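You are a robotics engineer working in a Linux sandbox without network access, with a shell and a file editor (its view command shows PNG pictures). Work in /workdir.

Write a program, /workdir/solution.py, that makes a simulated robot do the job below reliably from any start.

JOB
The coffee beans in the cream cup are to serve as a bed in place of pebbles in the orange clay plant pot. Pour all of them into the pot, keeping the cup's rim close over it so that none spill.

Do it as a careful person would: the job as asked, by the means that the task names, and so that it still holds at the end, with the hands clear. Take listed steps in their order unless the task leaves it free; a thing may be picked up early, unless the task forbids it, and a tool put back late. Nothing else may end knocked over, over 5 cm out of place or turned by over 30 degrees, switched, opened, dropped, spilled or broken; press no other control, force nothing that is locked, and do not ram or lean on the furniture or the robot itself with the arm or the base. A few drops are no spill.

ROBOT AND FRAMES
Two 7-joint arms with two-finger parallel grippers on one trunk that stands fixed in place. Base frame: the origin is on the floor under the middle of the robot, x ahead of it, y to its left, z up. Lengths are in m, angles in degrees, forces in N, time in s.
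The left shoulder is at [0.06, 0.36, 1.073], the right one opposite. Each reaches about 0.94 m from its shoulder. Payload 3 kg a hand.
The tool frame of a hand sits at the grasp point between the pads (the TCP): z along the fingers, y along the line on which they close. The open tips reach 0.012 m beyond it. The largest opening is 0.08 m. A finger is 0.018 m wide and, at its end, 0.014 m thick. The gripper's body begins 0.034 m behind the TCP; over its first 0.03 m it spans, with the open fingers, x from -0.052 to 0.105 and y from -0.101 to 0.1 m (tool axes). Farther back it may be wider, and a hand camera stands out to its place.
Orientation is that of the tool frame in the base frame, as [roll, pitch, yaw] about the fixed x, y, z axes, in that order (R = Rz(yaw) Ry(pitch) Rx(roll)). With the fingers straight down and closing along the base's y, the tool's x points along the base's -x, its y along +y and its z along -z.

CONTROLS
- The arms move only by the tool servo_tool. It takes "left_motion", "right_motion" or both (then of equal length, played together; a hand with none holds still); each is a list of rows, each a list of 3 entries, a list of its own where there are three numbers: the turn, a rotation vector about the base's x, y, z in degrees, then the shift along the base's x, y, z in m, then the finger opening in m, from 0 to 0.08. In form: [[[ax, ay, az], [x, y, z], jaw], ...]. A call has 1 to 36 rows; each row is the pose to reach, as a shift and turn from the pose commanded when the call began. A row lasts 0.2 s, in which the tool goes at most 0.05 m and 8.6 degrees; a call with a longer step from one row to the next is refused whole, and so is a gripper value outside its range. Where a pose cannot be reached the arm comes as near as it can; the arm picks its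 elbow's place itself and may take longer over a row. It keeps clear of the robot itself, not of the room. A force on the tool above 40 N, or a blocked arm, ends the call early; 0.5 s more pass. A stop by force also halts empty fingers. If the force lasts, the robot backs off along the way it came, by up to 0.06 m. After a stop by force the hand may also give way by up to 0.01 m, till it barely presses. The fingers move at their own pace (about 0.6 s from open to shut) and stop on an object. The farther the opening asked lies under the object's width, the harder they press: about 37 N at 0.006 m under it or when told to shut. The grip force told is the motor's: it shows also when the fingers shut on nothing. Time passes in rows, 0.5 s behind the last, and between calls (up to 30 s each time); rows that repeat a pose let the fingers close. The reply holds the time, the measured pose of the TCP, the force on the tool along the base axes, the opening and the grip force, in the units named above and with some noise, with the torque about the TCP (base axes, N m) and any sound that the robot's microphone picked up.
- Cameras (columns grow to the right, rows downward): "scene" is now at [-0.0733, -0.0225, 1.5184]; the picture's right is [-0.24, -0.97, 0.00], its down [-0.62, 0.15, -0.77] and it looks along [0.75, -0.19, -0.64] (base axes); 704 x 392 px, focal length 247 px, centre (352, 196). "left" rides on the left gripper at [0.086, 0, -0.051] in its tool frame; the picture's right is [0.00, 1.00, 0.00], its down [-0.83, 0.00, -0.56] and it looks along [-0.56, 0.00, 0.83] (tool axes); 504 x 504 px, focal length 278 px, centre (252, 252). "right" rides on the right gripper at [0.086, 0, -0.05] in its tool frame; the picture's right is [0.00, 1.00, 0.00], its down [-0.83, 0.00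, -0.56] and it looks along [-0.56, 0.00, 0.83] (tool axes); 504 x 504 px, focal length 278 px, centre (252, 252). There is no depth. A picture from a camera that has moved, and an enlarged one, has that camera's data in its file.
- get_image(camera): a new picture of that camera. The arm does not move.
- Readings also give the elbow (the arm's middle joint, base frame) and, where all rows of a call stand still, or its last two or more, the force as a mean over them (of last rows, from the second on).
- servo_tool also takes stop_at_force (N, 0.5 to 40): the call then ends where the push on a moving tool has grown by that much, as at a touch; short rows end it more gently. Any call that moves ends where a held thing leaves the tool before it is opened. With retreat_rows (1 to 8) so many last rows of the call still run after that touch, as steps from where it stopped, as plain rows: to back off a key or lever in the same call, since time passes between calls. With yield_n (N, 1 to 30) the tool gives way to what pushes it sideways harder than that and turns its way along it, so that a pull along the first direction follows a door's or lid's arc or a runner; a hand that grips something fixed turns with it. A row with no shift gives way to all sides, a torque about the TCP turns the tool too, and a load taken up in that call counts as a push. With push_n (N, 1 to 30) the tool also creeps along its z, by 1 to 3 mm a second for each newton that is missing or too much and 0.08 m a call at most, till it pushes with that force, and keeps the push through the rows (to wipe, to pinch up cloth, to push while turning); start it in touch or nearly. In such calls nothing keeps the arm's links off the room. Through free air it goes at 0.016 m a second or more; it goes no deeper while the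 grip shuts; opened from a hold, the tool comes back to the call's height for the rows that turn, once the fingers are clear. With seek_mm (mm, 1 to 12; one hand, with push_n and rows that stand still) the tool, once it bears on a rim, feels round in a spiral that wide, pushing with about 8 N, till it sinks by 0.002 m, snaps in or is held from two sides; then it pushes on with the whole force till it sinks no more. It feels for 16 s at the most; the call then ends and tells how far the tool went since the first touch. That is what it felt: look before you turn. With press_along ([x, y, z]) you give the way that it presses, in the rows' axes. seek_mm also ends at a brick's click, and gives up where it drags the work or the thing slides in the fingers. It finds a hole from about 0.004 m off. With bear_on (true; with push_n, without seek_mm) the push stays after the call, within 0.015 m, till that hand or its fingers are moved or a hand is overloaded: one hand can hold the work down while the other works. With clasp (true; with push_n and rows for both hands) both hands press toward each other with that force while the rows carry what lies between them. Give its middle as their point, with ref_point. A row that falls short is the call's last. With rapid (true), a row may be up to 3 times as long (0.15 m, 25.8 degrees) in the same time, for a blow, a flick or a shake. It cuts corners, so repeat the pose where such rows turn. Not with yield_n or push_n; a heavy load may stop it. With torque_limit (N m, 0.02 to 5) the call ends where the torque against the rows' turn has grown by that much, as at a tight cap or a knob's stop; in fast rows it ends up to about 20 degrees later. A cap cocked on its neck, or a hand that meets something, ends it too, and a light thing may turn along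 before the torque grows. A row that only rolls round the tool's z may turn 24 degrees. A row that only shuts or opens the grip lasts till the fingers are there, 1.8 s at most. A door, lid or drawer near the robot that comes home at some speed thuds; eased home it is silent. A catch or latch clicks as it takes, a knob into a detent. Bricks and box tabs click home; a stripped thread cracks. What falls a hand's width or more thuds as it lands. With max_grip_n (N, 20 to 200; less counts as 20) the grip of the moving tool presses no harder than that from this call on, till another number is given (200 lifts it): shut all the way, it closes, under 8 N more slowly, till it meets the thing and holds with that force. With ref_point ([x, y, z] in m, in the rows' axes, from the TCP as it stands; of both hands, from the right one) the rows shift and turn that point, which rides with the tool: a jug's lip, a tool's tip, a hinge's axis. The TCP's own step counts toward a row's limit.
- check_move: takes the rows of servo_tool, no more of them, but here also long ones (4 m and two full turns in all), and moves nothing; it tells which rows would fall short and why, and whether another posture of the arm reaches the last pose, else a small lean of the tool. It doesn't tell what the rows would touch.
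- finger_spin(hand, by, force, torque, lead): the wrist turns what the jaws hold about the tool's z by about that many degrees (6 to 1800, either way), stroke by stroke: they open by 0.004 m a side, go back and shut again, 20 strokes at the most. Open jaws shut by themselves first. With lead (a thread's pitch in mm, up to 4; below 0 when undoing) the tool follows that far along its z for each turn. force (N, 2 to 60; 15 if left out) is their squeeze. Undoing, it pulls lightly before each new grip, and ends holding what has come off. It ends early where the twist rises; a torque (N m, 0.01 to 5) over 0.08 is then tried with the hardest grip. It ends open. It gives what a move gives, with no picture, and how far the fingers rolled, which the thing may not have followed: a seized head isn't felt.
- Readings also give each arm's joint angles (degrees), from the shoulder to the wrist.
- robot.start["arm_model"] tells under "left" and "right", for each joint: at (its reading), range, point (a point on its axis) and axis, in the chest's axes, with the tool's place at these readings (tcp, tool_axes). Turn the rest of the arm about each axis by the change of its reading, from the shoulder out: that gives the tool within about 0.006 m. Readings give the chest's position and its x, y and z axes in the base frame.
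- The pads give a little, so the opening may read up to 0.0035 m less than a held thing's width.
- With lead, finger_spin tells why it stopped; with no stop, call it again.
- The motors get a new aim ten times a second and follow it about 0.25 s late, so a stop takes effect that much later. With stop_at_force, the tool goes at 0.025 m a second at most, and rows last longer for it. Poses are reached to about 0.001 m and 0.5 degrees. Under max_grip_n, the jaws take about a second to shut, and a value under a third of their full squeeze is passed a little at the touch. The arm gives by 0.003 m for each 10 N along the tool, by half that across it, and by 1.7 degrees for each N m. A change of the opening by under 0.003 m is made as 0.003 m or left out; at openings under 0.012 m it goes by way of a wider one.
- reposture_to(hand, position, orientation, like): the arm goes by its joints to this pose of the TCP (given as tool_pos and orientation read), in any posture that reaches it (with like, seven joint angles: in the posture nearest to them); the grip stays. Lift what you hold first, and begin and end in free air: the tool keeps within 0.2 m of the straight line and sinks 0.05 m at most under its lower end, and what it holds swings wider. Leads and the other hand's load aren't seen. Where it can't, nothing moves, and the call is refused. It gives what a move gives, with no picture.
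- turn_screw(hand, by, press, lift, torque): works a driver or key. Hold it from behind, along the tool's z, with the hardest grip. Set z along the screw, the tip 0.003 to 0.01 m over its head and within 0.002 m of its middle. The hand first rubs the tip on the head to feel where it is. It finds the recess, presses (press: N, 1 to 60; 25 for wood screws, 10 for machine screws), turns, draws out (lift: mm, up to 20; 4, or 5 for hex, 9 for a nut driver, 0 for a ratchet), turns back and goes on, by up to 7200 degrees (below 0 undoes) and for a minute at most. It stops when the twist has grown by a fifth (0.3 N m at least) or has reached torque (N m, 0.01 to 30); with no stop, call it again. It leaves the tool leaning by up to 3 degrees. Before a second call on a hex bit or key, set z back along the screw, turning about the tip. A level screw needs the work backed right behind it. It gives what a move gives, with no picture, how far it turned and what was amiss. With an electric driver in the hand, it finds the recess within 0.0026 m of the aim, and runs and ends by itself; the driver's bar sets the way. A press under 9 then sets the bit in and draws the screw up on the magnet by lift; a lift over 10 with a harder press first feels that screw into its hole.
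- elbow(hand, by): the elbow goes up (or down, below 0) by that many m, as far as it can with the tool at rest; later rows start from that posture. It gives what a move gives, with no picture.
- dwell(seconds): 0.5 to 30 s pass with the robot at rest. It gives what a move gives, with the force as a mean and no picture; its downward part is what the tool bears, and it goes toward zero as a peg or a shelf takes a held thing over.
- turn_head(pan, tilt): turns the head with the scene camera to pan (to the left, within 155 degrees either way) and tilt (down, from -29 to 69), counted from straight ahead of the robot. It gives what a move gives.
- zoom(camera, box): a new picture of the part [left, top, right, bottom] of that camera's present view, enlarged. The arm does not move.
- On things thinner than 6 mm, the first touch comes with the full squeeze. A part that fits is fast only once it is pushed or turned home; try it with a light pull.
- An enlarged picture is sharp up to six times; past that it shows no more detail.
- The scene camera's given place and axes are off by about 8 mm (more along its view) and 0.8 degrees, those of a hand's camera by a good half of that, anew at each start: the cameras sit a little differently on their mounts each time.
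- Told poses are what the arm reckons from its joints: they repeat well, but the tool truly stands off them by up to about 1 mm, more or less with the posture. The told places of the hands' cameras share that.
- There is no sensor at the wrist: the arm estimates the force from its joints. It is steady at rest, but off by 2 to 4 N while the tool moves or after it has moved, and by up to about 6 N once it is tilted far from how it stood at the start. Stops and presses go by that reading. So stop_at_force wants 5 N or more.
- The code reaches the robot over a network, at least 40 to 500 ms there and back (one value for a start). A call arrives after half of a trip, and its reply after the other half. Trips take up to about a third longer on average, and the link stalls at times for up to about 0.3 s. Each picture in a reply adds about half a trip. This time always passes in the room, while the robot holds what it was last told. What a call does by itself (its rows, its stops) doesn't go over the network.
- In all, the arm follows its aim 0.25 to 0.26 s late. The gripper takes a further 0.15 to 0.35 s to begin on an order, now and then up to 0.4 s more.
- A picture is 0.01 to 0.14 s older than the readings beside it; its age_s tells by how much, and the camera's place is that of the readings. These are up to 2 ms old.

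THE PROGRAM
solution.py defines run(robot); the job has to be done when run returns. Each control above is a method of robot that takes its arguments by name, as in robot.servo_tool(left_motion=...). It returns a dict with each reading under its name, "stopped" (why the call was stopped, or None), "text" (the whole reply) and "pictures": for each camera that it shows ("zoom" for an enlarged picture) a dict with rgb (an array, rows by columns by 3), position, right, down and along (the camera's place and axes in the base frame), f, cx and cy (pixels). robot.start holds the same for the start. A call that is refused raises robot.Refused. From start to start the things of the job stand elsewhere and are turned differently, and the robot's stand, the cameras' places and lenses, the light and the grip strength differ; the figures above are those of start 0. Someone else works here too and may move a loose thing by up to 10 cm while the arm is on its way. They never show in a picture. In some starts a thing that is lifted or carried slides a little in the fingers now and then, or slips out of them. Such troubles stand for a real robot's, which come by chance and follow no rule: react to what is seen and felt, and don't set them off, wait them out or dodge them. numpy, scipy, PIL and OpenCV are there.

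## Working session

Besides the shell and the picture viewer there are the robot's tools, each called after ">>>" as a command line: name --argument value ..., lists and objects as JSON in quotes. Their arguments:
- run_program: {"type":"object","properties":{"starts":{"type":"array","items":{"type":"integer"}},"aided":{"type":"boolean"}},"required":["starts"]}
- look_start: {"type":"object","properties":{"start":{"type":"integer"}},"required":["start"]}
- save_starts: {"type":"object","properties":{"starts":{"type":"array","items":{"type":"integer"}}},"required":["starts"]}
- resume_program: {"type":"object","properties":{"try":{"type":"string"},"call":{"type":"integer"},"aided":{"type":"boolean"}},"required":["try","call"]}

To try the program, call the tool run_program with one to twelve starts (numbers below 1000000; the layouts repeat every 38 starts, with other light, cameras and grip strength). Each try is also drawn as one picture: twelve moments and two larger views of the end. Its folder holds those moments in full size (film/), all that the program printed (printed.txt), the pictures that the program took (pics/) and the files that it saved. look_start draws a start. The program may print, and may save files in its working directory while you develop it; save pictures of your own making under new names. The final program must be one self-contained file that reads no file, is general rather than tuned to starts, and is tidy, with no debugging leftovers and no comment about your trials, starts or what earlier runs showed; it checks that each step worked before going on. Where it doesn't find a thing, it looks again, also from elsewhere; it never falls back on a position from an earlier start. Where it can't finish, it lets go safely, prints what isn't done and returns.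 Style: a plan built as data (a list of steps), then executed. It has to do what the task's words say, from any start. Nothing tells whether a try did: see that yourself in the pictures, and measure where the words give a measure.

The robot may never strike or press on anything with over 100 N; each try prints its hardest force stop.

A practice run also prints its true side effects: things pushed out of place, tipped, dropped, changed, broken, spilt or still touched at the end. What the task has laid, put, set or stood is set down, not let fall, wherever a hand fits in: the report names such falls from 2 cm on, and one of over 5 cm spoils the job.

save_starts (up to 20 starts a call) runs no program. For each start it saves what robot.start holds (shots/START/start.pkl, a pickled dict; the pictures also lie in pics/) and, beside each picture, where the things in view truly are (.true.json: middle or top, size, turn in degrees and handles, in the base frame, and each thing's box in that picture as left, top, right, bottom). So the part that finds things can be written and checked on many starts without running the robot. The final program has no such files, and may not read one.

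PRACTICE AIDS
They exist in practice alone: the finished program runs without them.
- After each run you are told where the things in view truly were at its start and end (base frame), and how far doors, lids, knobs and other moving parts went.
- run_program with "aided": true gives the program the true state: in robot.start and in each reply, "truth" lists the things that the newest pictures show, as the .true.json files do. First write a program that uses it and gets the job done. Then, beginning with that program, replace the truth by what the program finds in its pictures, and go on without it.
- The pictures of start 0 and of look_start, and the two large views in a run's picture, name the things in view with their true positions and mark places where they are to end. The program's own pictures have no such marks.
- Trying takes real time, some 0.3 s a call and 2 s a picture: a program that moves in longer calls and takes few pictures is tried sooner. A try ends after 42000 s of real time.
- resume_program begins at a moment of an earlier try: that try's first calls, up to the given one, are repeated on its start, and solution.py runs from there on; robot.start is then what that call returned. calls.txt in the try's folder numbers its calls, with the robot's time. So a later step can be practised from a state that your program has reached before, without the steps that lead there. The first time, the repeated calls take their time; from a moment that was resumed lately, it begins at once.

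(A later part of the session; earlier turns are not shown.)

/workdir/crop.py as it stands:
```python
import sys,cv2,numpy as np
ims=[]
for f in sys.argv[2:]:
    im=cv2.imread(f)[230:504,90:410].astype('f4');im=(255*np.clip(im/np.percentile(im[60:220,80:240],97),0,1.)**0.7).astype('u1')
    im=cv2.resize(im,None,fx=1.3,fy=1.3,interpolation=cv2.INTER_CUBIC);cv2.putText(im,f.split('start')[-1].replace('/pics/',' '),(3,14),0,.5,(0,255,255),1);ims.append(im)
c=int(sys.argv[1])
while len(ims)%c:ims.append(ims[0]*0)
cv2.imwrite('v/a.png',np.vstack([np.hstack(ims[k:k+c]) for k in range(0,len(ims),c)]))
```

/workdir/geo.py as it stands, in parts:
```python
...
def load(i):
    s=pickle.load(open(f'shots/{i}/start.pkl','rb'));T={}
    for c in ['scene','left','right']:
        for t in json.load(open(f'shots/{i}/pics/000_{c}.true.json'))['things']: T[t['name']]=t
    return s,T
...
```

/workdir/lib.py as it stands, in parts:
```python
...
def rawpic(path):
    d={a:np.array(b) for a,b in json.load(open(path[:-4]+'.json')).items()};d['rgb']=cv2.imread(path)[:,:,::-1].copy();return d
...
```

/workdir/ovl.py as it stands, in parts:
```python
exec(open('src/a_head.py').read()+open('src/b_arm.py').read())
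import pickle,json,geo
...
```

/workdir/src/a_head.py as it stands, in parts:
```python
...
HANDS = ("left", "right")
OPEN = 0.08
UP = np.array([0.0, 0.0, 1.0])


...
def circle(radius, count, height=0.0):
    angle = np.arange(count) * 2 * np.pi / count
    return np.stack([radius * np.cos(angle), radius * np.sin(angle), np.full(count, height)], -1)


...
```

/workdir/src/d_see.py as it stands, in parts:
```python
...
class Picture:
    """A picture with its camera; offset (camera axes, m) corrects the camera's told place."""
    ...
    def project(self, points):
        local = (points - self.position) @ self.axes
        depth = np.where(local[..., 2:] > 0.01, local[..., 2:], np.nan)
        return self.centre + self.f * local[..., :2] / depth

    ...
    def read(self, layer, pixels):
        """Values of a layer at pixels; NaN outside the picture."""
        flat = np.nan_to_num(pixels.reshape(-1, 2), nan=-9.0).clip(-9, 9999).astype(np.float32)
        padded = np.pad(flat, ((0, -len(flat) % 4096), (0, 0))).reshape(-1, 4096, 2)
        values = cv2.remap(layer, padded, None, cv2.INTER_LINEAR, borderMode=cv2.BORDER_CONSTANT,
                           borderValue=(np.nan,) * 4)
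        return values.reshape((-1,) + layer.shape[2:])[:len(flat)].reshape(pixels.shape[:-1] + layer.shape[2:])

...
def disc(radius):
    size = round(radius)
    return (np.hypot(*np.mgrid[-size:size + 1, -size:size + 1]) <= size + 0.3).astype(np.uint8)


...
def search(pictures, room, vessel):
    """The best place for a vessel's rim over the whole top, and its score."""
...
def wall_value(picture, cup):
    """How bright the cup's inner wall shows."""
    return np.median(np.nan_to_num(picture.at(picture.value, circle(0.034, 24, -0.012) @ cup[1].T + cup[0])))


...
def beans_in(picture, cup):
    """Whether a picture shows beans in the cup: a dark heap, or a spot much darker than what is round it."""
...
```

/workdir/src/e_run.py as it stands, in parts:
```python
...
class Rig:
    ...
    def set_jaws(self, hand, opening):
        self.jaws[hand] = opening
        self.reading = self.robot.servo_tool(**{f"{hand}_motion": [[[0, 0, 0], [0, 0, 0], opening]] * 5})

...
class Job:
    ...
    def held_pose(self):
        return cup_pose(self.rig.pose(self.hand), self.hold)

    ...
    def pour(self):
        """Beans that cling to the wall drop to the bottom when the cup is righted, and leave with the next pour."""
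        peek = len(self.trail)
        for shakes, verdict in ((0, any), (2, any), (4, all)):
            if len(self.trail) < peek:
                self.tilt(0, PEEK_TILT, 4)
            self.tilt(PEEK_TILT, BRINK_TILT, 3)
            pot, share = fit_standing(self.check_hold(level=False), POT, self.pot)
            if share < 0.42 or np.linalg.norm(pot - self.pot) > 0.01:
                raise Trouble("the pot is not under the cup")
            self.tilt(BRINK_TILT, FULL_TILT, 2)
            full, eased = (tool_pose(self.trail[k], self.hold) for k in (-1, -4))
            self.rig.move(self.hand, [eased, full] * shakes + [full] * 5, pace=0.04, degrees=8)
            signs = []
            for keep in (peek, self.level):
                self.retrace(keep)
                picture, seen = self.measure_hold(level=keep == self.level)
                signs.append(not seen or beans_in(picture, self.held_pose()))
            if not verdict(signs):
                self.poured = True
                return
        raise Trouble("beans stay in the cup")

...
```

View /workdir/v/a.png

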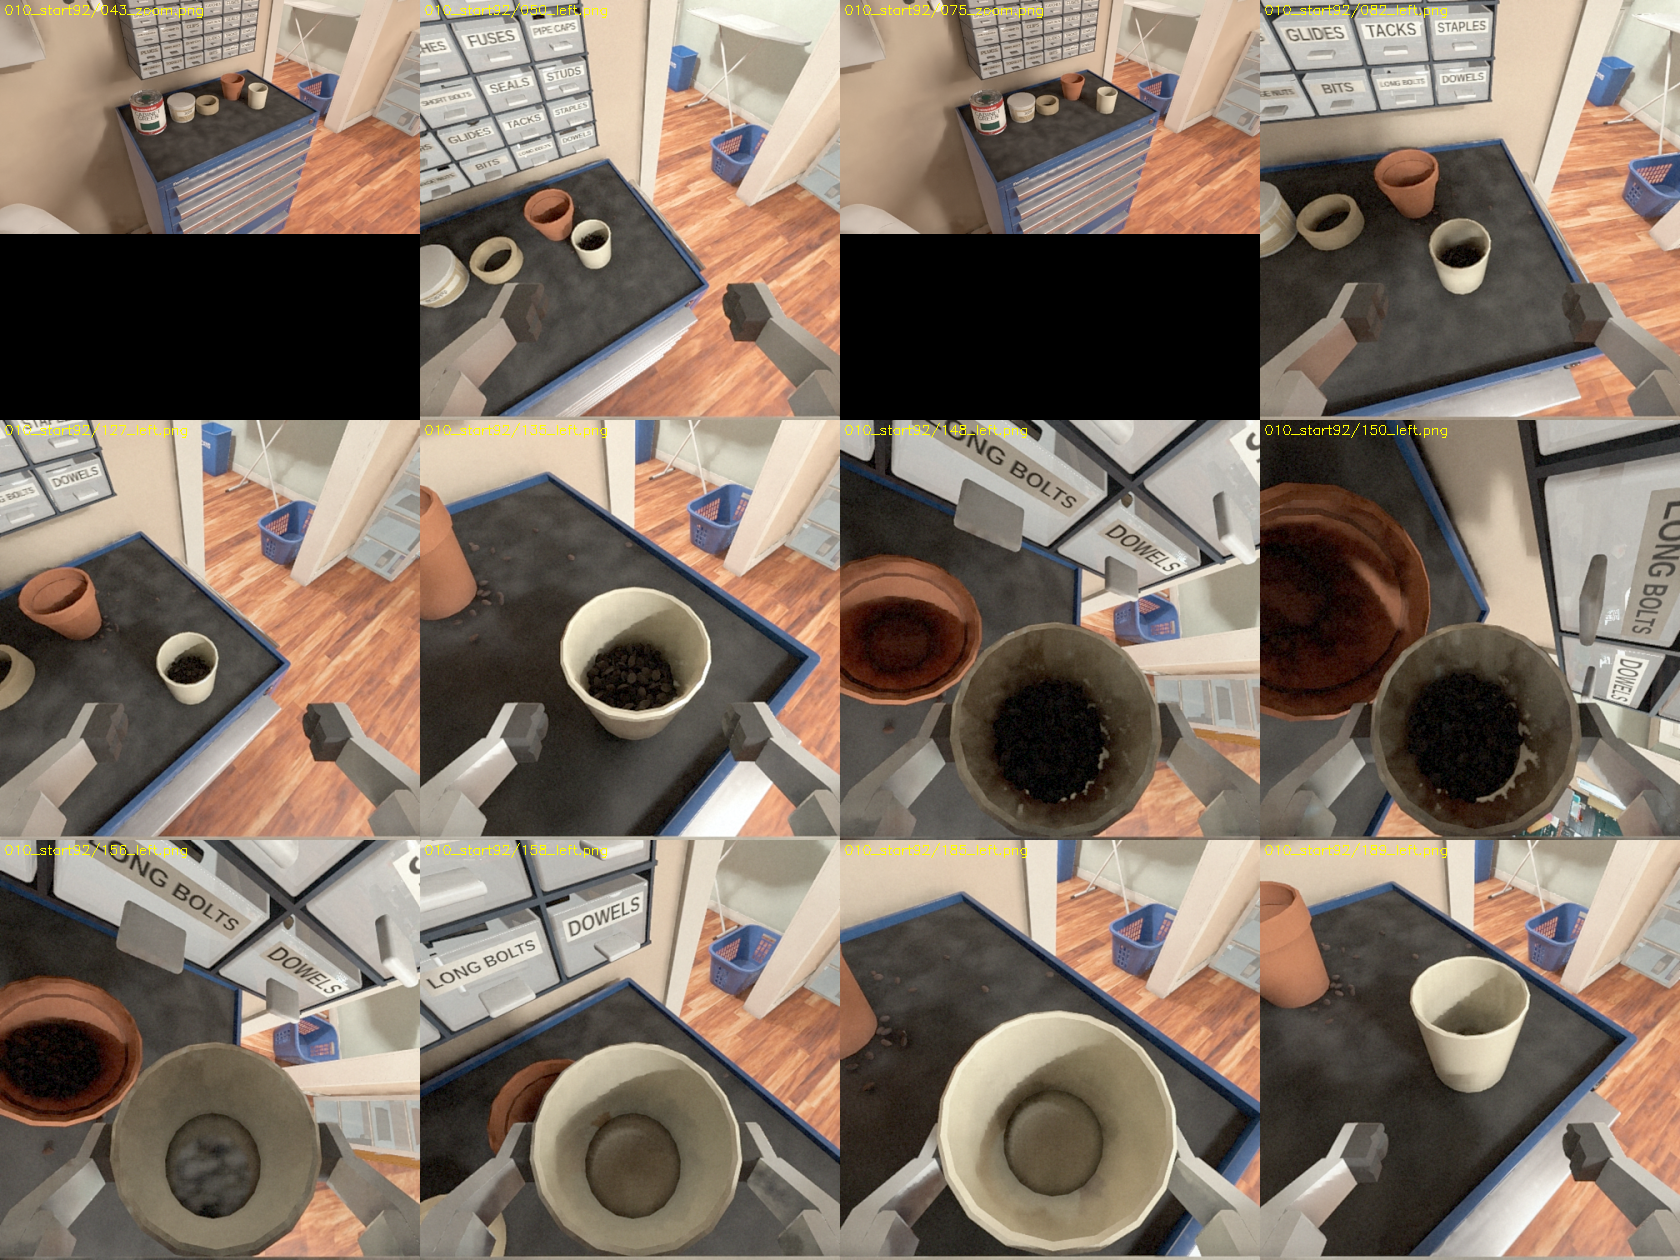

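```bash
cd /workdir && for d in runs/00[6-9]* runs/010*; do echo -n "$(basename $d): "; grep -c "left the tool" $d/printed.txt | tr '\n' ' '; grep -c "slid" $d/printed.txt | tr '\n' ' '; [ -f $d/notes.txt ] && python - $d <<'E'
import sys,re
L=open(sys.argv[1]+'/notes.txt').read().split('\n')
out=[];opts=[];cur=None
for l in L:
    if 'plan_grip' in l:
        m=re.search(r"\('(\w+)', \[([^\]]*)\], ([\d.]+)",l); opts.append((m[1][0],float(m[2].split(',')[1]),float(m[3])))
    if l.startswith('reach'): pend=True
    m=re.match(r"\s+mv ([\d.]+) (\w) .*\] ([\d.]+) ([\d.]+) ",l)
    if m and opts and 'pend' in dir() and pend:
        c=[o for o in opts if o[0]==m[2]]
        if c: out.append('| %s slant %.0f'%min(c,key=lambda o:o[2])[:2])
        opts=[];pend=False;last=None
    if m and out and 0.06<float(m[3])<0.078 and m[3]!=last: out.append(m[3][3:]+('(%s)'%m[4] if last is None else ''));last=m[3]
    if 'left the tool' in l: out.append('OUT')
print(' '.join(out),end='')
E
echo; done
```

```text
006_start39: 0 0 
006_start40: 0 0 
006_start41: 0 0 OUT
006_start42: 0 0 
006_start43: 0 0 
006_start46: 0 0 
006_start47: 0 0 
006_start48: 0 0 
006_start51: 0 0 
006_start69: 0 0 
007_start40: 0 0 | r slant 30 74(22.1) 733
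007_start41: 1 0 | r slant 32 735(37.1) 634 OUT | r slant 32 739(36.7) 732
007_start43: 0 0 | r slant 26 738(35.3) 735 728
008_start44: 0 0 | r slant 31 734(37.6) 731
008_start49: 0 0 | r slant 28 745(30.1)
008_start54: 0 0 | r slant 32 733(39.7) 73
008_start55: 0 0 | l slant 20 736(42.5) | l slant 18 742(43.3) | l slant 21 736(42.9) 734 736 | l slant 26 739(42.8) | l slant 22 742(42.5)
008_start59: 0 0 | r slant 25 742(42.1) 738
008_start65: 3 2 | l slant 18 735(34.2) 729 | l slant 23 737(34.1) | r slant 16 737(34.3) 729 726 | l slant 28 741(34.1) OUT | r slant 21 737(32.8) 736 | l slant 12 741(34.0) OUT | l slant 19 742(33.7) OUT
009_start54: 0 0 | r slant 14 741(40.1) 73
009_start55: 0 0 | l slant 19 742(42.7)
009_start65: 0 0 | r slant 16 742(33.7) 741 735 727
010_start103: 1 0 | r slant 25 743(29.5) OUT | l slant 18 741(29.3) 739 741 735
010_start107: 0 0 | l slant 35 741(32.5)
010_start76: 0 0 | r slant 34 733(20.5) 729 733
010_start82: 0 0 | l slant 31 734(30.1) 728
010_start92: 2 1 | r slant 22 735(37.0) 634 OUT | l slant 17 731(37.6) OUT | l slant 15 731(37.3) 725 718 716 | l slant 22 731(37.0) 727 72 714
010_start97: 0 0 | r slant 22 727(36.0)
```

```bash
cd /workdir && for d in runs/007_start41 runs/008_start65 runs/010_start103; do echo == $d; grep -v "search\|plan_pour\|^[a-z]" $d/notes.txt | python -c "
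import sys,re
L=sys.stdin.read().split('\n')
keep=set()
for i,l in enumerate(L):
    if 'left the tool' in l:
        for j in range(i-4,i+1): keep.add(j)
        for j in range(i,0,-1):
            if 'sight' in L[j]: keep.add(j);break
        for j in range(i,len(L)):
            if 'sight' in L[j]: keep.add(j);break
for j in sorted(keep): print(L[j][:130])
"; done; grep -n "left the tool" -B3 runs/006_start41/notes.txt | cut -c1-200; grep -n "" runs/010_start92/calls.txt | sed -n '26,36p' | cut -c1-250
```

```text
== runs/007_start41
   mv 32.0 r [0.7 0.1 0.5] [-0.6, 1.0, 0.7] 0.0799 0.2  
    fit_held (array([13.6,  0.1, -1.8]), 2, 0.77)
   mv 35.2 r [ 0.  -0.3 -0.2] [-0.1, 0.9, -3.7] 0.0735 37.1  
    fit_held (array([13.7, -0.1, -1.5]), 2, 0.74)
   mv 36.9 r [ -0.5   0.6 -19.8] [0.7, 1.0, -0.8] 0.0634 0.0 stopped in row 5 (right hand): the held thing left the tool; the comm
== runs/008_start65
   mv 408.0 l [-0.2  0.4 -0.1] [3.7, 2.5, 0.4] 0.08 0.0  
    fit_held (array([16. ,  0.1,  0.1]), 0, 0.65)
   mv 412.1 l [0.3 0.  0.4] [1.7, 3.1, -1.0] 0.0741 34.1  
    fit_held (array([15.7, -0.2,  0.1]), 1, 0.66)
   mv 415.1 l [  0.1   0.4 -59.1] [3.7, 2.8, -1.0] 0.0 26.5 stopped in row 7 (left hand): the held thing left the tool; the comman
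   mv 555.8 l [-0.3 -0.4 -0.7] [1.6, 5.2, -0.2] 0.0799 0.0  
    fit_held (array([19.1,  0.1,  3.1]), 2, 0.78)
   mv 560.3 l [0.2 0.3 0.1] [4.0, 4.3, -1.4] 0.0741 34.0  
    fit_held (array([18.9,  0.3,  3. ]), 2, 0.78)
   mv 563.5 l [ 0.3  0.4 -4.5] [2.1, 4.4, -0.9] 0.0277 0.1 stopped in row 9 (left hand): the held thing left the tool; the command
   mv 631.4 l [0.2 0.1 0.6] [2.6, 3.7, 0.0] 0.08 0.1  
    fit_held (array([16.5,  0.3,  1.2]), 2, 0.76)
   mv 635.5 l [-0.5 -0.1 -0. ] [3.0, 3.6, -2.1] 0.0742 33.7  
    fit_held (array([16. ,  0.3,  1.4]), 2, 0.75)
   mv 637.5 l [  1.7   2.  -86.8] [2.9, 5.5, -1.4] 0.0167 0.1 stopped in row 4 (left hand): the held thing left the tool; the comm
== runs/010_start103
    sight ('cream cup', array([0.6223, 0.0486, 1.0404]), 0.82)
   mv 50.6 r [ 0.2 -0.2  0.1] [2.9, 1.2, -3.1] 0.08 0.1  
    fit_held (array([15.8,  0.4,  0.1]), 1, 0.8)
   mv 54.3 r [-0.4 -0.3 -0.5] [2.6, 0.6, -4.5] 0.0743 29.5  
    fit_held (array([15.7,  0.5,  0. ]), 1, 0.8)
   mv 56.4 r [  0.6  -0.1 -35.8] [4.4, 1.1, -3.6] 0.0199 0.1 stopped in row 7 (right hand): the held thing left the tool; the comm
    sight ('cream cup', array([0.6236, 0.0574, 1.0408]), 1.0)
19-    shut cup [0.81, -0.001, 1.0] tilt 0 in tool [-19.2  -0.3  20. ] pot [0.6, 0.2, 1.004]
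20-27.9 err [ 0.  -0.3  0.2] [12.8, 47.4, 33.2, 73.1, -96.1, 66.1, -75.0] F [1.2, 1.1, -2.7] [-0.19, -0.22, -0.11] 0.0732 36.8 None []
21-    lift1 cup [0.81, -0.001, 1.014] tilt 0 in tool [-19.9  -0.3  20.1] pot [0.6, 0.2, 1.004]
22:29.6 err [  0.   -0.5 -23.6] [11.7, 44.8, 36.3, 70.7, -93.7, 68.4, -80.6] F [1.6, 1.5, -1.0] [-0.23, -0.22, -0.02] 0.0531 0.0 stopped in row 5 (right hand): the held thing left the tool; the comman
26:26 55.2 s servo_tool
27:27 55.3 s get_image
28:28 67.7 s servo_tool
29:29 69.3 s dwell
30:30 71.3 s servo_tool
31:31 73.5 s servo_tool
32:32 75.1 s servo_tool
33:33 76.9 s reposture_to
34:34 79.5 s reposture_to
35:35 80.6 s turn_head
36:36 80.6 s zoom
```

```bash
cd /workdir && cat t_bean.py; cat lib.py; sed -n 1,40p held_set.py
```

```text
from lib import *
S=pickle.load(open('held.pkl','rb'));ims=[]
def beans_in2(picture, cup):
    inside = np.zeros(picture.value.shape, np.uint8)
    mouth = picture.project(circle(0.033, 32) @ cup[1].T + cup[0])
    cv2.fillConvexPoly(inside, np.nan_to_num(mouth).astype(np.int32), 1)
    scale = picture.scale(cup[0] - 0.07 * cup[1][:, 2])
    value=picture.rgb[...,1]+2
    around=cv2.morphologyEx(value,cv2.MORPH_CLOSE,circle_mask(round(0.008*scale)).astype('u1'))
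    k=circle_mask(round(0.0018 * scale)).astype('u1')
    ratio=cv2.dilate(value/around,k);ab=cv2.dilate(picture.value/wall_value(picture,cup),k)
    return ratio[inside>0].min(),ab[inside>0].min(),np.where(inside>0,ratio,1)
poured={}
for o in S:
    run=o['f'].split('/')[1];n=int(o['f'].split('/')[-1][:3])
    first={'007_start40':49,'007_start41':87,'007_start43':47,'008_start44':48,'008_start49':48,'008_start54':47,'008_start55':254,'008_start59':48,'008_start65':140}[run]
    if n<first or o['tilt']>60:continue
    d=rawpic(o['f']);p=Picture(d,o['off']);r,ab,m=beans_in2(p,o['cup'])
    print(run,n,round(o['tilt']),'ratio %.2f abs %.2f wall %d old %d'%(r,ab,wall_value(p,o['cup']),beans_in(p,o['cup'])*1e6))
    im=d['rgb'][240:504,110:390,::-1].astype('f4');im=(255*np.clip(im/wall_value(p,o['cup'])/1.3,0,1)**0.8).astype('u1')
    im=cv2.resize(im,(210,198),interpolation=cv2.INTER_AREA);cv2.putText(im,'%s %d r%.2f'%(run[-2:],n,r),(3,14),0,.5,(255,0,0),2);ims.append(im)
tile(ims,8,'v/a.png')
import sys,time,os,pickle,json,glob
os.environ['OMP_NUM_THREADS']=os.environ['OPENBLAS_NUM_THREADS']='1'
for f in sorted(glob.glob('/workdir/src/[a-e]_*.py')): exec(compile(open(f).read(),f,'exec'))
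import geo
np.set_printoptions(precision=2,suppress=True,linewidth=200)
def rawpic(path):
    d={a:np.array(b) for a,b in json.load(open(path[:-4]+'.json')).items()};d['rgb']=cv2.imread(path)[:,:,::-1].copy();return d
def tile(ims,cols,name):
    while len(ims)%cols: ims.append(ims[0]*0)
    cv2.imwrite(name,np.vstack([np.hstack(ims[k:k+cols]) for k in range(0,len(ims),cols)]))
from lib import *
import re
M=np.array([[0,-0.83,-0.56],[1,0,0],[0,-0.56,0.83]]);M=Rotation.from_matrix(M).as_matrix()
out=[]
for run in sys.argv[1:]:
    offs={c:camera_offset([Picture(rawpic(f'{run}/pics/000_{c}.png'))]) for c in HANDS}
    pots=[np.array(eval(m)) for m in re.findall(r"fit_standing \('clay pot', array\((\[.*?\])\)",open(run+'/notes.txt').read())]
    slant=None
    for f in sorted(glob.glob(run+'/pics/*t.png')):
        cam=f.split('_')[-1][:-4];d=rawpic(f);p=Picture(d,offs[cam])
        R=Rotation.from_matrix(p.axes@M.T).as_matrix();tool=(d['position']-R@[0.086,0,-0.0505],R)
        if abs(R[2,1])<0.03 and tool[0][2]<1.032: slant=np.degrees(np.arcsin(-R[2,2]));hand=cam
        if slant is None or cam!=hand: continue
        exp=cup_pose(tool,grip_in_cup(np.array(slant)));tilt=np.degrees(np.arccos(exp[1][2,2]))
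        cup,share=fit_held(p,tool,exp,0)
        if share>0.48 and np.linalg.norm(cup[0]-exp[0])<0.008:
            out.append(dict(f=f,off=offs[cam],tool=tool,cup=cup,tilt=tilt,pot=pots[0],slant=slant))
    print(run,[(o['f'].split('/')[-1][:3],round(o['tilt'])) for o in out if o['f'].startswith(run+'/')],flush=True)
old=pickle.load(open('held.pkl','rb')) if os.path.exists('held.pkl') else []
names={o['f'] for o in out}
pickle.dump([o for o in old if o['f'] not in names]+out,open('held.pkl','wb'))
```

```bash
cd /workdir && sed -i 's/pots=\[np.array(eval(m)) for m in re.findall(r"fit_standing \\(/pots=[np.array(eval(m)) for m in re.findall(r"(?:fit_standing|sight) \\(/' held_set.py && timeout 500 python held_set.py runs/009_* runs/010_* 2>&1 | cut -c1-400
```

```text
runs/009_start54 [('029', 0), ('031', 0), ('034', 0), ('037', 0), ('039', 40), ('042', 70), ('049', 40), ('052', 0), ('054', 0), ('057', 0)]
runs/009_start55 [('027', 0), ('030', 0), ('032', 0), ('035', 0), ('037', 40), ('040', 69), ('047', 40), ('050', 0), ('052', 0), ('055', 0)]
runs/009_start65 [('028', 0), ('030', 0), ('033', 0), ('036', 0), ('038', 40), ('041', 70), ('048', 40), ('051', 0), ('053', 0), ('056', 0)]
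runs/010_start103 [('026', 0), ('028', 0), ('057', 0), ('059', 0), ('062', 0), ('065', 1), ('067', 40), ('069', 70), ('076', 40), ('078', 0), ('080', 1), ('083', 0)]
runs/010_start107 [('026', 0), ('028', 1), ('030', 1), ('033', 0), ('035', 40), ('038', 70), ('045', 40), ('047', 1), ('050', 0), ('053', 0)]
runs/010_start76 [('028', 0), ('030', 0), ('032', 0), ('035', 0), ('037', 40), ('040', 70), ('047', 40), ('050', 1), ('052', 12), ('055', 12)]
runs/010_start82 [('028', 0), ('030', 0), ('032', 0), ('036', 1), ('039', 40), ('041', 70), ('048', 40), ('051', 0), ('053', 1), ('056', 0)]
runs/010_start92 [('027', 0), ('029', 0), ('031', 1), ('063', 0), ('065', 0), ('094', 0), ('096', 0), ('098', 0), ('101', 0), ('138', 0), ('140', 0), ('143', 0), ('145', 0), ('148', 40), ('150', 70), ('156', 40), ('158', 0), ('161', 70), ('167', 40), ('169', 0), ('173', 70)]
runs/010_start97 [('027', 0), ('029', 0), ('032', 0), ('035', 0), ('037', 40), ('040', 70), ('047', 40), ('049', 0), ('052', 0), ('054', 0)]
```

```bash
cd /workdir && cat > t_bean.py <<'E'
from lib import *
S=pickle.load(open('held.pkl','rb'));ims=[]
def meas(picture, cup):
    inside = np.zeros(picture.value.shape, np.uint8)
    mouth = picture.project(circle(0.033, 32) @ cup[1].T + cup[0])
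    cv2.fillConvexPoly(inside, np.nan_to_num(mouth).astype(np.int32), 1)
    scale = picture.scale(cup[0] - 0.07 * cup[1][:, 2])
    value=picture.rgb[...,1]+2
    around=cv2.morphologyEx(value,cv2.MORPH_CLOSE,disc(0.008*scale))
    k=disc(0.0018 * scale)
    ratio=cv2.dilate(value/around,k);ab=cv2.dilate(picture.value/wall_value(picture,cup),k)
    big=cv2.dilate(picture.value/wall_value(picture,cup),disc(0.006*scale))
    return ratio[inside>0].min(),ab[inside>0].min(),big[inside>0].min()
first={'007_start40':49,'007_start41':87,'007_start43':47,'008_start44':48,'008_start49':48,'008_start54':47,'008_start55':254,'008_start59':48,'008_start65':140,'010_start103':76,'010_start92':156}
full=[]
for o in S:
    run=o['f'].split('/')[1];n=int(o['f'].split('/')[-1][:3])
    if o['tilt']>60:continue
    d=rawpic(o['f']);p=Picture(d,o['off']);r,ab,big=meas(p,o['cup'])
    if n<first.get(run,44): full.append((r,ab,big));continue
    if r<0.5 or ab<0.22: print(run,n,round(o['tilt']),'ratio %.2f abs %.2f big %.2f wall %d now %d'%(r,ab,big,wall_value(p,o['cup']),beans_in(p,o['cup'])))
print(np.percentile(full,[0,50,90,100],axis=0))
E
timeout 500 python t_bean.py
```

```text
007_start40 49 40 ratio 0.49 abs 0.28 big 0.41 wall 104 now 0
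007_start40 52 0 ratio 0.44 abs 0.26 big 0.38 wall 98 now 0
007_start40 54 0 ratio 0.37 abs 0.24 big 0.36 wall 99 now 0
007_start41 87 40 ratio 0.43 abs 0.35 big 0.52 wall 95 now 0
007_start43 52 0 ratio 0.37 abs 0.23 big 0.40 wall 90 now 0
008_start44 53 0 ratio 0.43 abs 0.28 big 0.42 wall 66 now 0
008_start49 48 40 ratio 0.44 abs 0.31 big 0.39 wall 111 now 0
008_start49 51 0 ratio 0.37 abs 0.31 big 0.43 wall 49 now 0
008_start49 53 0 ratio 0.33 abs 0.28 big 0.48 wall 61 now 0
008_start54 47 40 ratio 0.11 abs 0.07 big 0.44 wall 61 now 1
008_start54 57 40 ratio 0.17 abs 0.18 big 0.48 wall 58 now 1
008_start54 60 0 ratio 0.15 abs 0.07 big 0.36 wall 100 now 1
008_start54 62 0 ratio 0.12 abs 0.04 big 0.35 wall 94 now 1
008_start55 254 40 ratio 0.46 abs 0.37 big 0.64 wall 75 now 0
008_start55 256 0 ratio 0.45 abs 0.24 big 0.37 wall 134 now 0
008_start55 258 0 ratio 0.34 abs 0.23 big 0.38 wall 142 now 0
008_start59 53 0 ratio 0.14 abs 0.11 big 0.40 wall 75 now 1
008_start65 140 40 ratio 0.09 abs 0.03 big 0.31 wall 51 now 1
008_start65 149 40 ratio 0.10 abs 0.05 big 0.34 wall 52 now 1
008_start65 157 40 ratio 0.11 abs 0.06 big 0.42 wall 53 now 1
008_start65 161 0 ratio 0.17 abs 0.07 big 0.34 wall 89 now 1
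008_start65 163 0 ratio 0.17 abs 0.07 big 0.33 wall 104 now 1
008_start65 195 0 ratio 0.18 abs 0.06 big 0.36 wall 108 now 1
008_start65 197 0 ratio 0.15 abs 0.06 big 0.37 wall 120 now 1
008_start65 227 0 ratio 0.17 abs 0.06 big 0.30 wall 113 now 1
008_start65 265 0 ratio 0.20 abs 0.09 big 0.32 wall 158 now 1
008_start65 267 0 ratio 0.19 abs 0.07 big 0.31 wall 143 now 1
008_start65 299 0 ratio 0.25 abs 0.10 big 0.33 wall 151 now 1
008_start65 301 0 ratio 0.26 abs 0.09 big 0.33 wall 137 now 1
009_start54 49 40 ratio 0.41 abs 0.25 big 0.46 wall 64 now 0
009_start54 52 0 ratio 0.48 abs 0.25 big 0.38 wall 88 now 0
009_start55 47 40 ratio 0.46 abs 0.41 big 0.61 wall 78 now 0
009_start55 50 0 ratio 0.44 abs 0.24 big 0.37 wall 140 now 0
009_start55 52 0 ratio 0.44 abs 0.24 big 0.37 wall 129 now 0
009_start55 55 0 ratio 0.34 abs 0.14 big 0.36 wall 128 now 0
009_start65 48 40 ratio 0.32 abs 0.19 big 0.46 wall 65 now 0
009_start65 51 0 ratio 0.45 abs 0.22 big 0.36 wall 81 now 0
009_start65 56 0 ratio 0.24 abs 0.10 big 0.26 wall 88 now 1
010_start103 76 40 ratio 0.30 abs 0.16 big 0.35 wall 80 now 0
010_start103 78 0 ratio 0.32 abs 0.20 big 0.37 wall 126 now 0
010_start103 80 1 ratio 0.46 abs 0.29 big 0.40 wall 122 now 0
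010_start103 83 0 ratio 0.47 abs 0.22 big 0.36 wall 133 now 0
010_start107 50 0 ratio 0.47 abs 0.38 big 0.48 wall 79 now 0
010_start107 53 0 ratio 0.28 abs 0.29 big 0.50 wall 80 now 1
010_start76 50 1 ratio 0.43 abs 0.26 big 0.35 wall 98 now 0
010_start76 52 12 ratio 0.54 abs 0.21 big 0.32 wall 104 now 0
010_start76 55 12 ratio 0.59 abs 0.21 big 0.32 wall 107 now 0
010_start82 51 0 ratio 0.43 abs 0.27 big 0.39 wall 125 now 0
010_start82 53 1 ratio 0.41 abs 0.26 big 0.39 wall 118 now 0
010_start82 56 0 ratio 0.40 abs 0.21 big 0.37 wall 118 now 0
010_start92 156 40 ratio 0.21 abs 0.09 big 0.42 wall 75 now 1
010_start92 158 0 ratio 0.42 abs 0.26 big 0.38 wall 104 now 0
010_start92 167 40 ratio 0.22 abs 0.09 big 0.41 wall 71 now 1
010_start92 169 0 ratio 0.42 abs 0.27 big 0.38 wall 118 now 0
010_start97 49 0 ratio 0.46 abs 0.23 big 0.33 wall 105 now 0
010_start97 52 0 ratio 0.47 abs 0.22 big 0.34 wall 82 now 0
010_start97 54 0 ratio 0.35 abs 0.18 big 0.34 wall 75 now 0
[[0.09 0.   0.03]
 [0.19 0.01 0.07]
 [0.26 0.02 0.09]
 [0.42 0.03 0.14]]
```

```bash
cd /workdir && timeout 60 python crop.py 4 runs/010_start107/pics/0{45,50,53}_left.png runs/010_start92/pics/156_left.png runs/009_start65/pics/0{48,53,56}_right.png runs/008_start59/pics/053_right.png
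```

```text
(no output)
```

View /workdir/v/a.png

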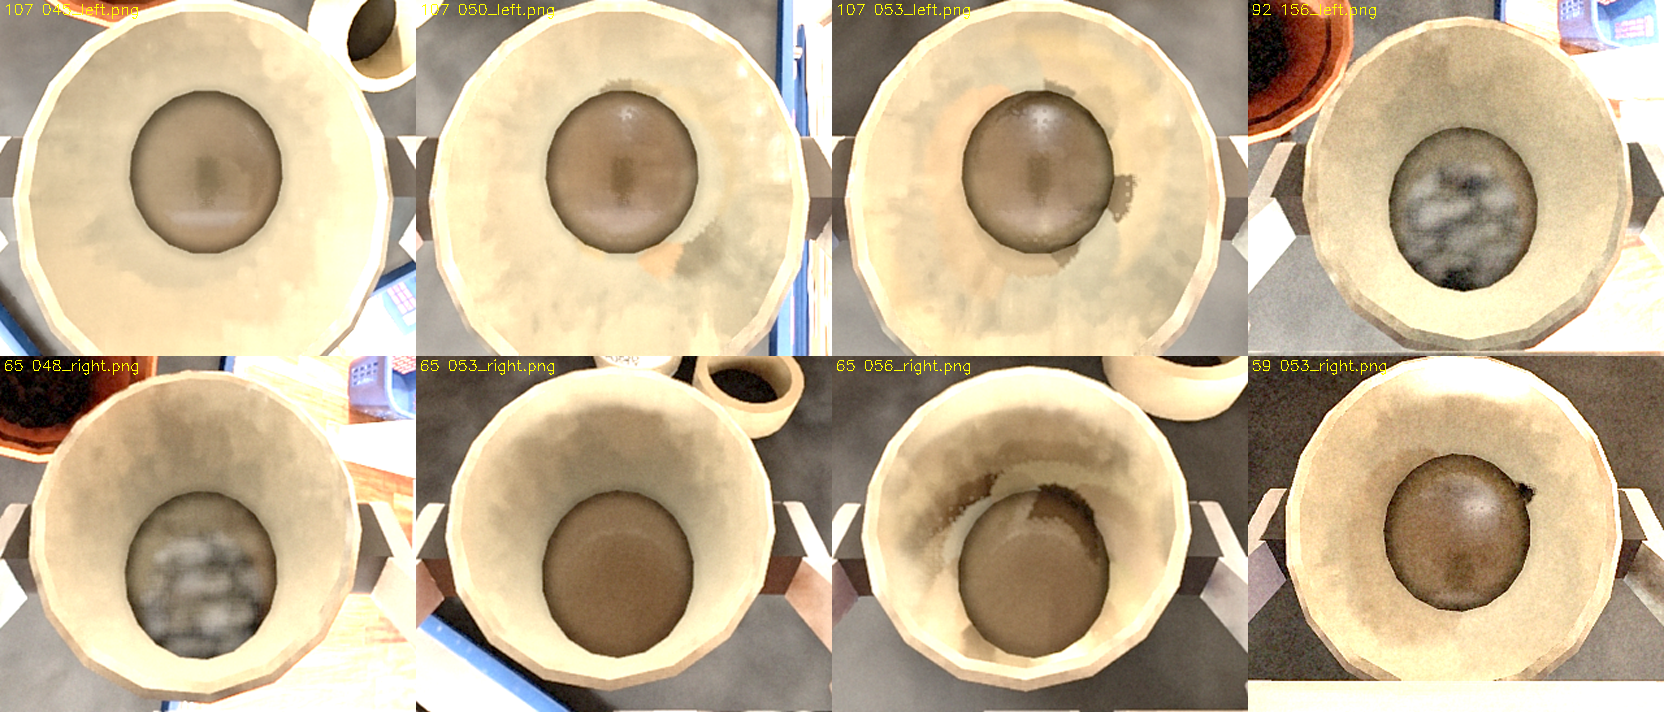

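```bash
cd /workdir && cp -r src src_010 && python - <<'E'
import re
p='src/d_see.py';s=open(p).read()
old=s[s.index('def beans_in'):]
new='''def beans_in(picture, cup, darkness):
    """Whether a picture shows beans in the cup: a dark heap, or a spot so much darker than what is round it."""
    inside = np.zeros(picture.value.shape, np.uint8)
    mouth = picture.project(circle(0.033, 32) @ cup[1].T + cup[0])
    cv2.fillConvexPoly(inside, np.nan_to_num(mouth).astype(np.int32), 1)
    scale = picture.scale(cup[0] - 0.07 * cup[1][:, 2])
    green = picture.rgb[..., 1] + 2
    spot = cv2.dilate(green / cv2.morphologyEx(green, cv2.MORPH_CLOSE, disc(0.008 * scale)), disc(0.0018 * scale))
    heap = cv2.dilate(picture.value / wall_value(picture, cup), disc(0.006 * scale))
    return bool((inside * ((spot < darkness) | (heap < 0.2))).any())
'''
open(p,'w').write(s.replace(old,new))
p='src/e_run.py';s=open(p).read()
s=s.replace('''            for keep in (peek, self.level):
''','''            for keep, darkness in ((peek, 0.19), (self.level, 0.29)):
''').replace("beans_in(picture, self.held_pose()))","beans_in(picture, self.held_pose(), darkness))")
s=s.replace('''        self.reading = self.robot.servo_tool(**{f"{hand}_motion": [[[0, 0, 0], [0, 0, 0], opening]] * 5})''',
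'''        rows = [[[0, 0, 0], [0, 0, 0], opening]] * 5
        self.reading = self.robot.servo_tool(**{f"{hand}_motion": rows}, max_grip_n=GRIP_FORCE)''')
open(p,'w').write(s)
p='src/a_head.py';s=open(p).read()
s=s.replace('OPEN = 0.08\n','OPEN = 0.08\nGRIP_FORCE = 22.0     # a harder squeeze drives the tapered cup up between the pads\n')
open(p,'w').write(s)
E
cat src/*.py dbg.py > solution.py && python -c "import solution"
```

```text
(no output)
```

>>> run_program --starts '[92,65,76]'

```text
start 92: the program ran to its end; ended at 265 s after 120 calls; force stops 0; side effects: none; picture: runs/011_start92/film.png
truly, at the start (base frame, m): coffee bean cup middle [0.757, -0.052, 1.0], turned 175.0 degrees; clay pot middle [0.844, 0.153, 1.004], turned -135.0 degrees; spacers drawer middle [0.7, 0.457, 1.312], slid to 0.0 (shut 0.0, open 0.11); green anchors drawer middle [0.7, 0.457, 1.254], slid to 0.0 (shut 0.0, open 0.11); o-rings drawer middle [0.76, 0.398, 1.312], slid to 0.0 (shut 0.0, open 0.11); grommets drawer middle [0.76, 0.398, 1.254], slid to -0.0 (shut 0.0, open 0.11); shims drawer middle [0.76, 0.398, 1.486], slid to 0.0 (shut 0.0, open 0.11); plugs drawer middle [0.7, 0.457, 1.196], slid to 0.0 (shut 0.0, open 0.11); wing nuts drawer middle [0.76, 0.398, 1.196], slid to 0.0 (shut 0.0, open 0.11); yellow wire nuts drawer middle [0.819, 0.338, 1.312], slid to 0.0 (shut 0.0, open 0.11); eyes drawer middle [0.819, 0.338, 1.428], slid to 0.0 (shut 0.0, open 0.11); cabinet green can middle [0.57, 0.404, 1.022], turned -64.0 degrees; grey wire nuts drawer middle [0.7, 0.457, 1.138], slid to -0.0 (shut 0.0, open 0.11); clips drawer middle [0.819, 0.338, 1.254], slid to 0.0 (shut 0.0, open 0.11); blue anchors drawer middle [0.819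, 0.338, 1.486], slid to 0.0 (shut 0.0, open 0.11); toggles drawer middle [0.76, 0.398, 1.138], slid to 0.0 (shut 0.0, open 0.11)
truly, at the end (base frame, m): coffee bean cup middle [0.759, -0.053, 1.0], turned -175.0 degrees; clay pot middle [0.844, 0.153, 1.004], turned -135.0 degrees; red wire nuts drawer middle [0.7, 0.457, 1.428], slid to 0.0 (shut 0.0, open 0.11); lock nuts drawer middle [0.7, 0.457, 1.486], slid to 0.0 (shut 0.0, open 0.11); lags drawer middle [0.7, 0.457, 1.37], slid to 0.0 (shut 0.0, open 0.11); first aid cabinet door middle [0.324, 0.748, 1.48], turned to 0.0 degrees (shut 0.0, open 105.0); spacers drawer middle [0.7, 0.457, 1.312], slid to 0.0 (shut 0.0, open 0.11); green anchors drawer middle [0.7, 0.457, 1.254], slid to 0.0 (shut 0.0, open 0.11); white anchors drawer middle [0.76, 0.398, 1.428], slid to 0.0 (shut 0.0, open 0.11); shims drawer middle [0.76, 0.398, 1.486], slid to 0.0 (shut 0.0, open 0.11); brads drawer middle [0.76, 0.398, 1.37], slid to 0.0 (shut 0.0, open 0.11); o-rings drawer middle [0.76, 0.398, 1.312], slid to 0.0 (shut 0.0, open 0.11); plugs drawer middle [0.7, 0.457, 1.196], slid to 0.0 (shut 0.0, open 0.11)
truly, parts that move: spacers drawer slides from 0 (shut) to 110 (open) mm: 0 at the start, 0 to 0 on the way, 0 at the end; green anchors drawer slides from 0 (shut) to 110 (open) mm: 0 at the start, 0 to 0 on the way, 0 at the end; o-rings drawer slides from 0 (shut) to 110 (open) mm: 0 at the start, 0 to 0 on the way, 0 at the end; grommets drawer slides from 0 (shut) to 110 (open) mm: -0 at the start, -0 to -0 on the way, -0 at the end; shims drawer slides from 0 (shut) to 110 (open) mm: 0 at the start, 0 to 0 on the way, 0 at the end; plugs drawer slides from 0 (shut) to 110 (open) mm: 0 at the start,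 0 to 0 on the way, 0 at the end; wing nuts drawer slides from 0 (shut) to 110 (open) mm: 0 at the start, 0 to 0 on the way, 0 at the end; yellow wire nuts drawer slides from 0 (shut) to 110 (open) mm: 0 at the start, 0 to 0 on the way, 0 at the end
Could not bring its rim over the pot: the cup has slid in the fingers.
Could not lift the cup: stopped in row 9 (right hand): the held thing left the tool; the commanded pose is now the measured one.
Done: the beans are in the pot and the cup stands empty.

start 65: the program ran to its end; ended at 277 s after 103 calls; force stops 0; side effects: none; picture: runs/011_start65/film.png
truly, at the start (base frame, m): coffee bean cup middle [0.622, 0.05, 1.0], turned -45.0 degrees; clay pot middle [0.863, 0.057, 1.004], turned 82.0 degrees; lags drawer middle [0.665, 0.422, 1.37], slid to 0.0 (shut 0.0, open 0.11); red wire nuts drawer middle [0.665, 0.422, 1.428], slid to 0.0 (shut 0.0, open 0.11); brads drawer middle [0.724, 0.363, 1.37], slid to 0.0 (shut 0.0, open 0.11); spacers drawer middle [0.665, 0.422, 1.312], slid to 0.0 (shut 0.0, open 0.11); o-rings drawer middle [0.724, 0.363, 1.312], slid to 0.0 (shut 0.0, open 0.11); lock nuts drawer middle [0.665, 0.422, 1.486], slid to 0.0 (shut 0.0, open 0.11); shims drawer middle [0.724, 0.363, 1.486], slid to 0.0 (shut 0.0, open 0.11); green anchors drawer middle [0.665, 0.422, 1.254], slid to 0.0 (shut 0.0, open 0.11); grommets drawer middle [0.724, 0.363, 1.254], slid to -0.0 (shut 0.0, open 0.11); yellow wire nuts drawer middle [0.784, 0.303, 1.312], slid to 0.0 (shut 0.0, open 0.11); plugs drawer middle [0.665, 0.422, 1.196], slid to 0.0 (shut 0.0, open 0.11); clips drawer middle [0.784, 0.303, 1.254], slid to 0.0 (shut 0.0, open 0.11); wing nuts drawer middle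 [0.724, 0.363, 1.196], slid to 0.0 (shut 0.0, open 0.11); wall anchor middle [0.686, 0.445, 1.247], turned -42.0 degrees
truly, at the end (base frame, m): coffee bean cup middle [0.62, 0.05, 1.0], turned -38.0 degrees; clay pot middle [0.863, 0.057, 1.004], turned 82.0 degrees; red wire nuts drawer middle [0.665, 0.422, 1.428], slid to 0.0 (shut 0.0, open 0.11); lock nuts drawer middle [0.665, 0.422, 1.486], slid to 0.0 (shut 0.0, open 0.11); lags drawer middle [0.665, 0.422, 1.37], slid to 0.0 (shut 0.0, open 0.11); spacers drawer middle [0.665, 0.422, 1.312], slid to 0.0 (shut 0.0, open 0.11); first aid cabinet door middle [0.289, 0.712, 1.48], turned to 0.0 degrees (shut 0.0, open 105.0); green anchors drawer middle [0.665, 0.422, 1.254], slid to 0.0 (shut 0.0, open 0.11); white anchors drawer middle [0.724, 0.363, 1.428], slid to 0.0 (shut 0.0, open 0.11); shims drawer middle [0.724, 0.363, 1.486], slid to 0.0 (shut 0.0, open 0.11); brads drawer middle [0.724, 0.363, 1.37], slid to 0.0 (shut 0.0, open 0.11); o-rings drawer middle [0.724, 0.363, 1.312], slid to 0.0 (shut 0.0, open 0.11); plugs drawer middle [0.665, 0.422, 1.196], slid to 0.0 (shut 0.0, open 0.11); grommets drawer middle [0.724, 0.363, 1.254], slid to -0.0 (shut 0.0, open 0.11); grey wire nuts drawer middle [0.665, 0.422, 1.138], slid to -0.0 (shut 0.0, open 0.11); eyes drawer middle [0.784, 0.303, 1.428], slid to 0.0 (shut 0.0, open 0.11)
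truly, parts that move: lags drawer slides from 0 (shut) to 110 (open) mm: 0 at the start, 0 to 0 on the way, 0 at the end; red wire nuts drawer slides from 0 (shut) to 110 (open) mm: 0 at the start, 0 to 0 on the way, 0 at the end; brads drawer slides from 0 (shut) to 110 (open) mm: 0 at the start, 0 to 0 on the way, 0 at the end; spacers drawer slides from 0 (shut) to 110 (open) mm: 0 at the start, 0 to 0 on the way, 0 at the end; o-rings drawer slides from 0 (shut) to 110 (open) mm: 0 at the start, 0 to 0 on the way, 0 at the end; lock nuts drawer slides from 0 (shut) to 110 (open) mm: 0 at the start, 0 to 0 on the way, 0 at the end; shims drawer slides from 0 (shut) to 110 (open) mm: 0 at the start, 0 to 0 on the way, 0 at the end; green anchors drawer slides from 0 (shut) to 110 (open) mm: 0 at the start, 0 to 0 on the way, 0 at the end
Could not pour out the beans: the cup has slid in the fingers.
Done: the beans are in the pot and the cup stands empty.

start 76: the program ran to its end; ended at 103 s after 50 calls; force stops 0; side effects: none; picture: runs/011_start76/film.png
truly, at the start (base frame, m): coffee bean cup middle [0.791, -0.08, 1.0], turned 97.0 degrees; clay pot middle [0.592, 0.012, 1.004], turned -135.0 degrees; lags drawer middle [0.665, 0.422, 1.37], slid to 0.0 (shut 0.0, open 0.11); o-rings drawer middle [0.724, 0.363, 1.312], slid to 0.0 (shut 0.0, open 0.11); spacers drawer middle [0.665, 0.422, 1.312], slid to 0.0 (shut 0.0, open 0.11); white anchors drawer middle [0.724, 0.363, 1.428], slid to 0.0 (shut 0.0, open 0.11); red wire nuts drawer middle [0.665, 0.422, 1.428], slid to 0.0 (shut 0.0, open 0.11); grommets drawer middle [0.724, 0.363, 1.254], slid to -0.0 (shut 0.0, open 0.11); green anchors drawer middle [0.665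, 0.422, 1.254], slid to 0.0 (shut 0.0, open 0.11); lock nuts drawer middle [0.665, 0.422, 1.486], slid to 0.0 (shut 0.0, open 0.11); yellow wire nuts drawer middle [0.784, 0.303, 1.312], slid to 0.0 (shut 0.0, open 0.11); clips drawer middle [0.784, 0.303, 1.254], slid to 0.0 (shut 0.0, open 0.11); cabinet green can middle [0.521, 0.292, 1.022], turned -64.0 degrees; wing nuts drawer middle [0.724, 0.363, 1.196], slid to 0.0 (shut 0.0, open 0.11); plugs drawer middle [0.665, 0.422, 1.196], slid to 0.0 (shut 0.0, open 0.11); bumpers drawer middle [0.784, 0.303, 1.196], slid to -0.0 (shut 0.0, open 0.11)
truly, at the end (base frame, m): coffee bean cup middle [0.791, -0.078, 1.0], turned 103.0 degrees; clay pot middle [0.592, 0.012, 1.004], turned -135.0 degrees; red wire nuts drawer middle [0.665, 0.422, 1.428], slid to 0.0 (shut 0.0, open 0.11); lock nuts drawer middle [0.665, 0.422, 1.486], slid to 0.0 (shut 0.0, open 0.11); lags drawer middle [0.665, 0.422, 1.37], slid to 0.0 (shut 0.0, open 0.11); spacers drawer middle [0.665, 0.422, 1.312], slid to 0.0 (shut 0.0, open 0.11); first aid cabinet door middle [0.289, 0.712, 1.48], turned to 0.0 degrees (shut 0.0, open 105.0); green anchors drawer middle [0.665, 0.422, 1.254], slid to 0.0 (shut 0.0, open 0.11); white anchors drawer middle [0.724, 0.363, 1.428], slid to 0.0 (shut 0.0, open 0.11); shims drawer middle [0.724, 0.363, 1.486], slid to 0.0 (shut 0.0, open 0.11); brads drawer middle [0.724, 0.363, 1.37], slid to 0.0 (shut 0.0, open 0.11); o-rings drawer middle [0.724, 0.363, 1.312], slid to 0.0 (shut 0.0, open 0.11); plugs drawer middle [0.665, 0.422, 1.196], slid to 0.0 (shut 0.0, open 0.11); grommets drawer middle [0.724, 0.363, 1.254], slid to -0.0 (shut 0.0, open 0.11); grey wire nuts drawer middle [0.665,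 0.422, 1.138], slid to -0.0 (shut 0.0, open 0.11); eyes drawer middle [0.784, 0.303, 1.428], slid to 0.0 (shut 0.0, open 0.11)
truly, parts that move: lags drawer slides from 0 (shut) to 110 (open) mm: 0 at the start, 0 to 0 on the way, 0 at the end; o-rings drawer slides from 0 (shut) to 110 (open) mm: 0 at the start, 0 to 0 on the way, 0 at the end; spacers drawer slides from 0 (shut) to 110 (open) mm: 0 at the start, 0 to 0 on the way, 0 at the end; white anchors drawer slides from 0 (shut) to 110 (open) mm: 0 at the start, 0 to 0 on the way, 0 at the end; red wire nuts drawer slides from 0 (shut) to 110 (open) mm: 0 at the start, 0 to 0 on the way, 0 at the end; grommets drawer slides from 0 (shut) to 110 (open) mm: -0 at the start, -0 to -0 on the way, -0 at the end; green anchors drawer slides from 0 (shut) to 110 (open) mm: 0 at the start, 0 to 0 on the way, 0 at the end; lock nuts drawer slides from 0 (shut) to 110 (open) mm: 0 at the start, 0 to 0 on the way, 0 at the end
Done: the beans are in the pot and the cup stands empty.
```

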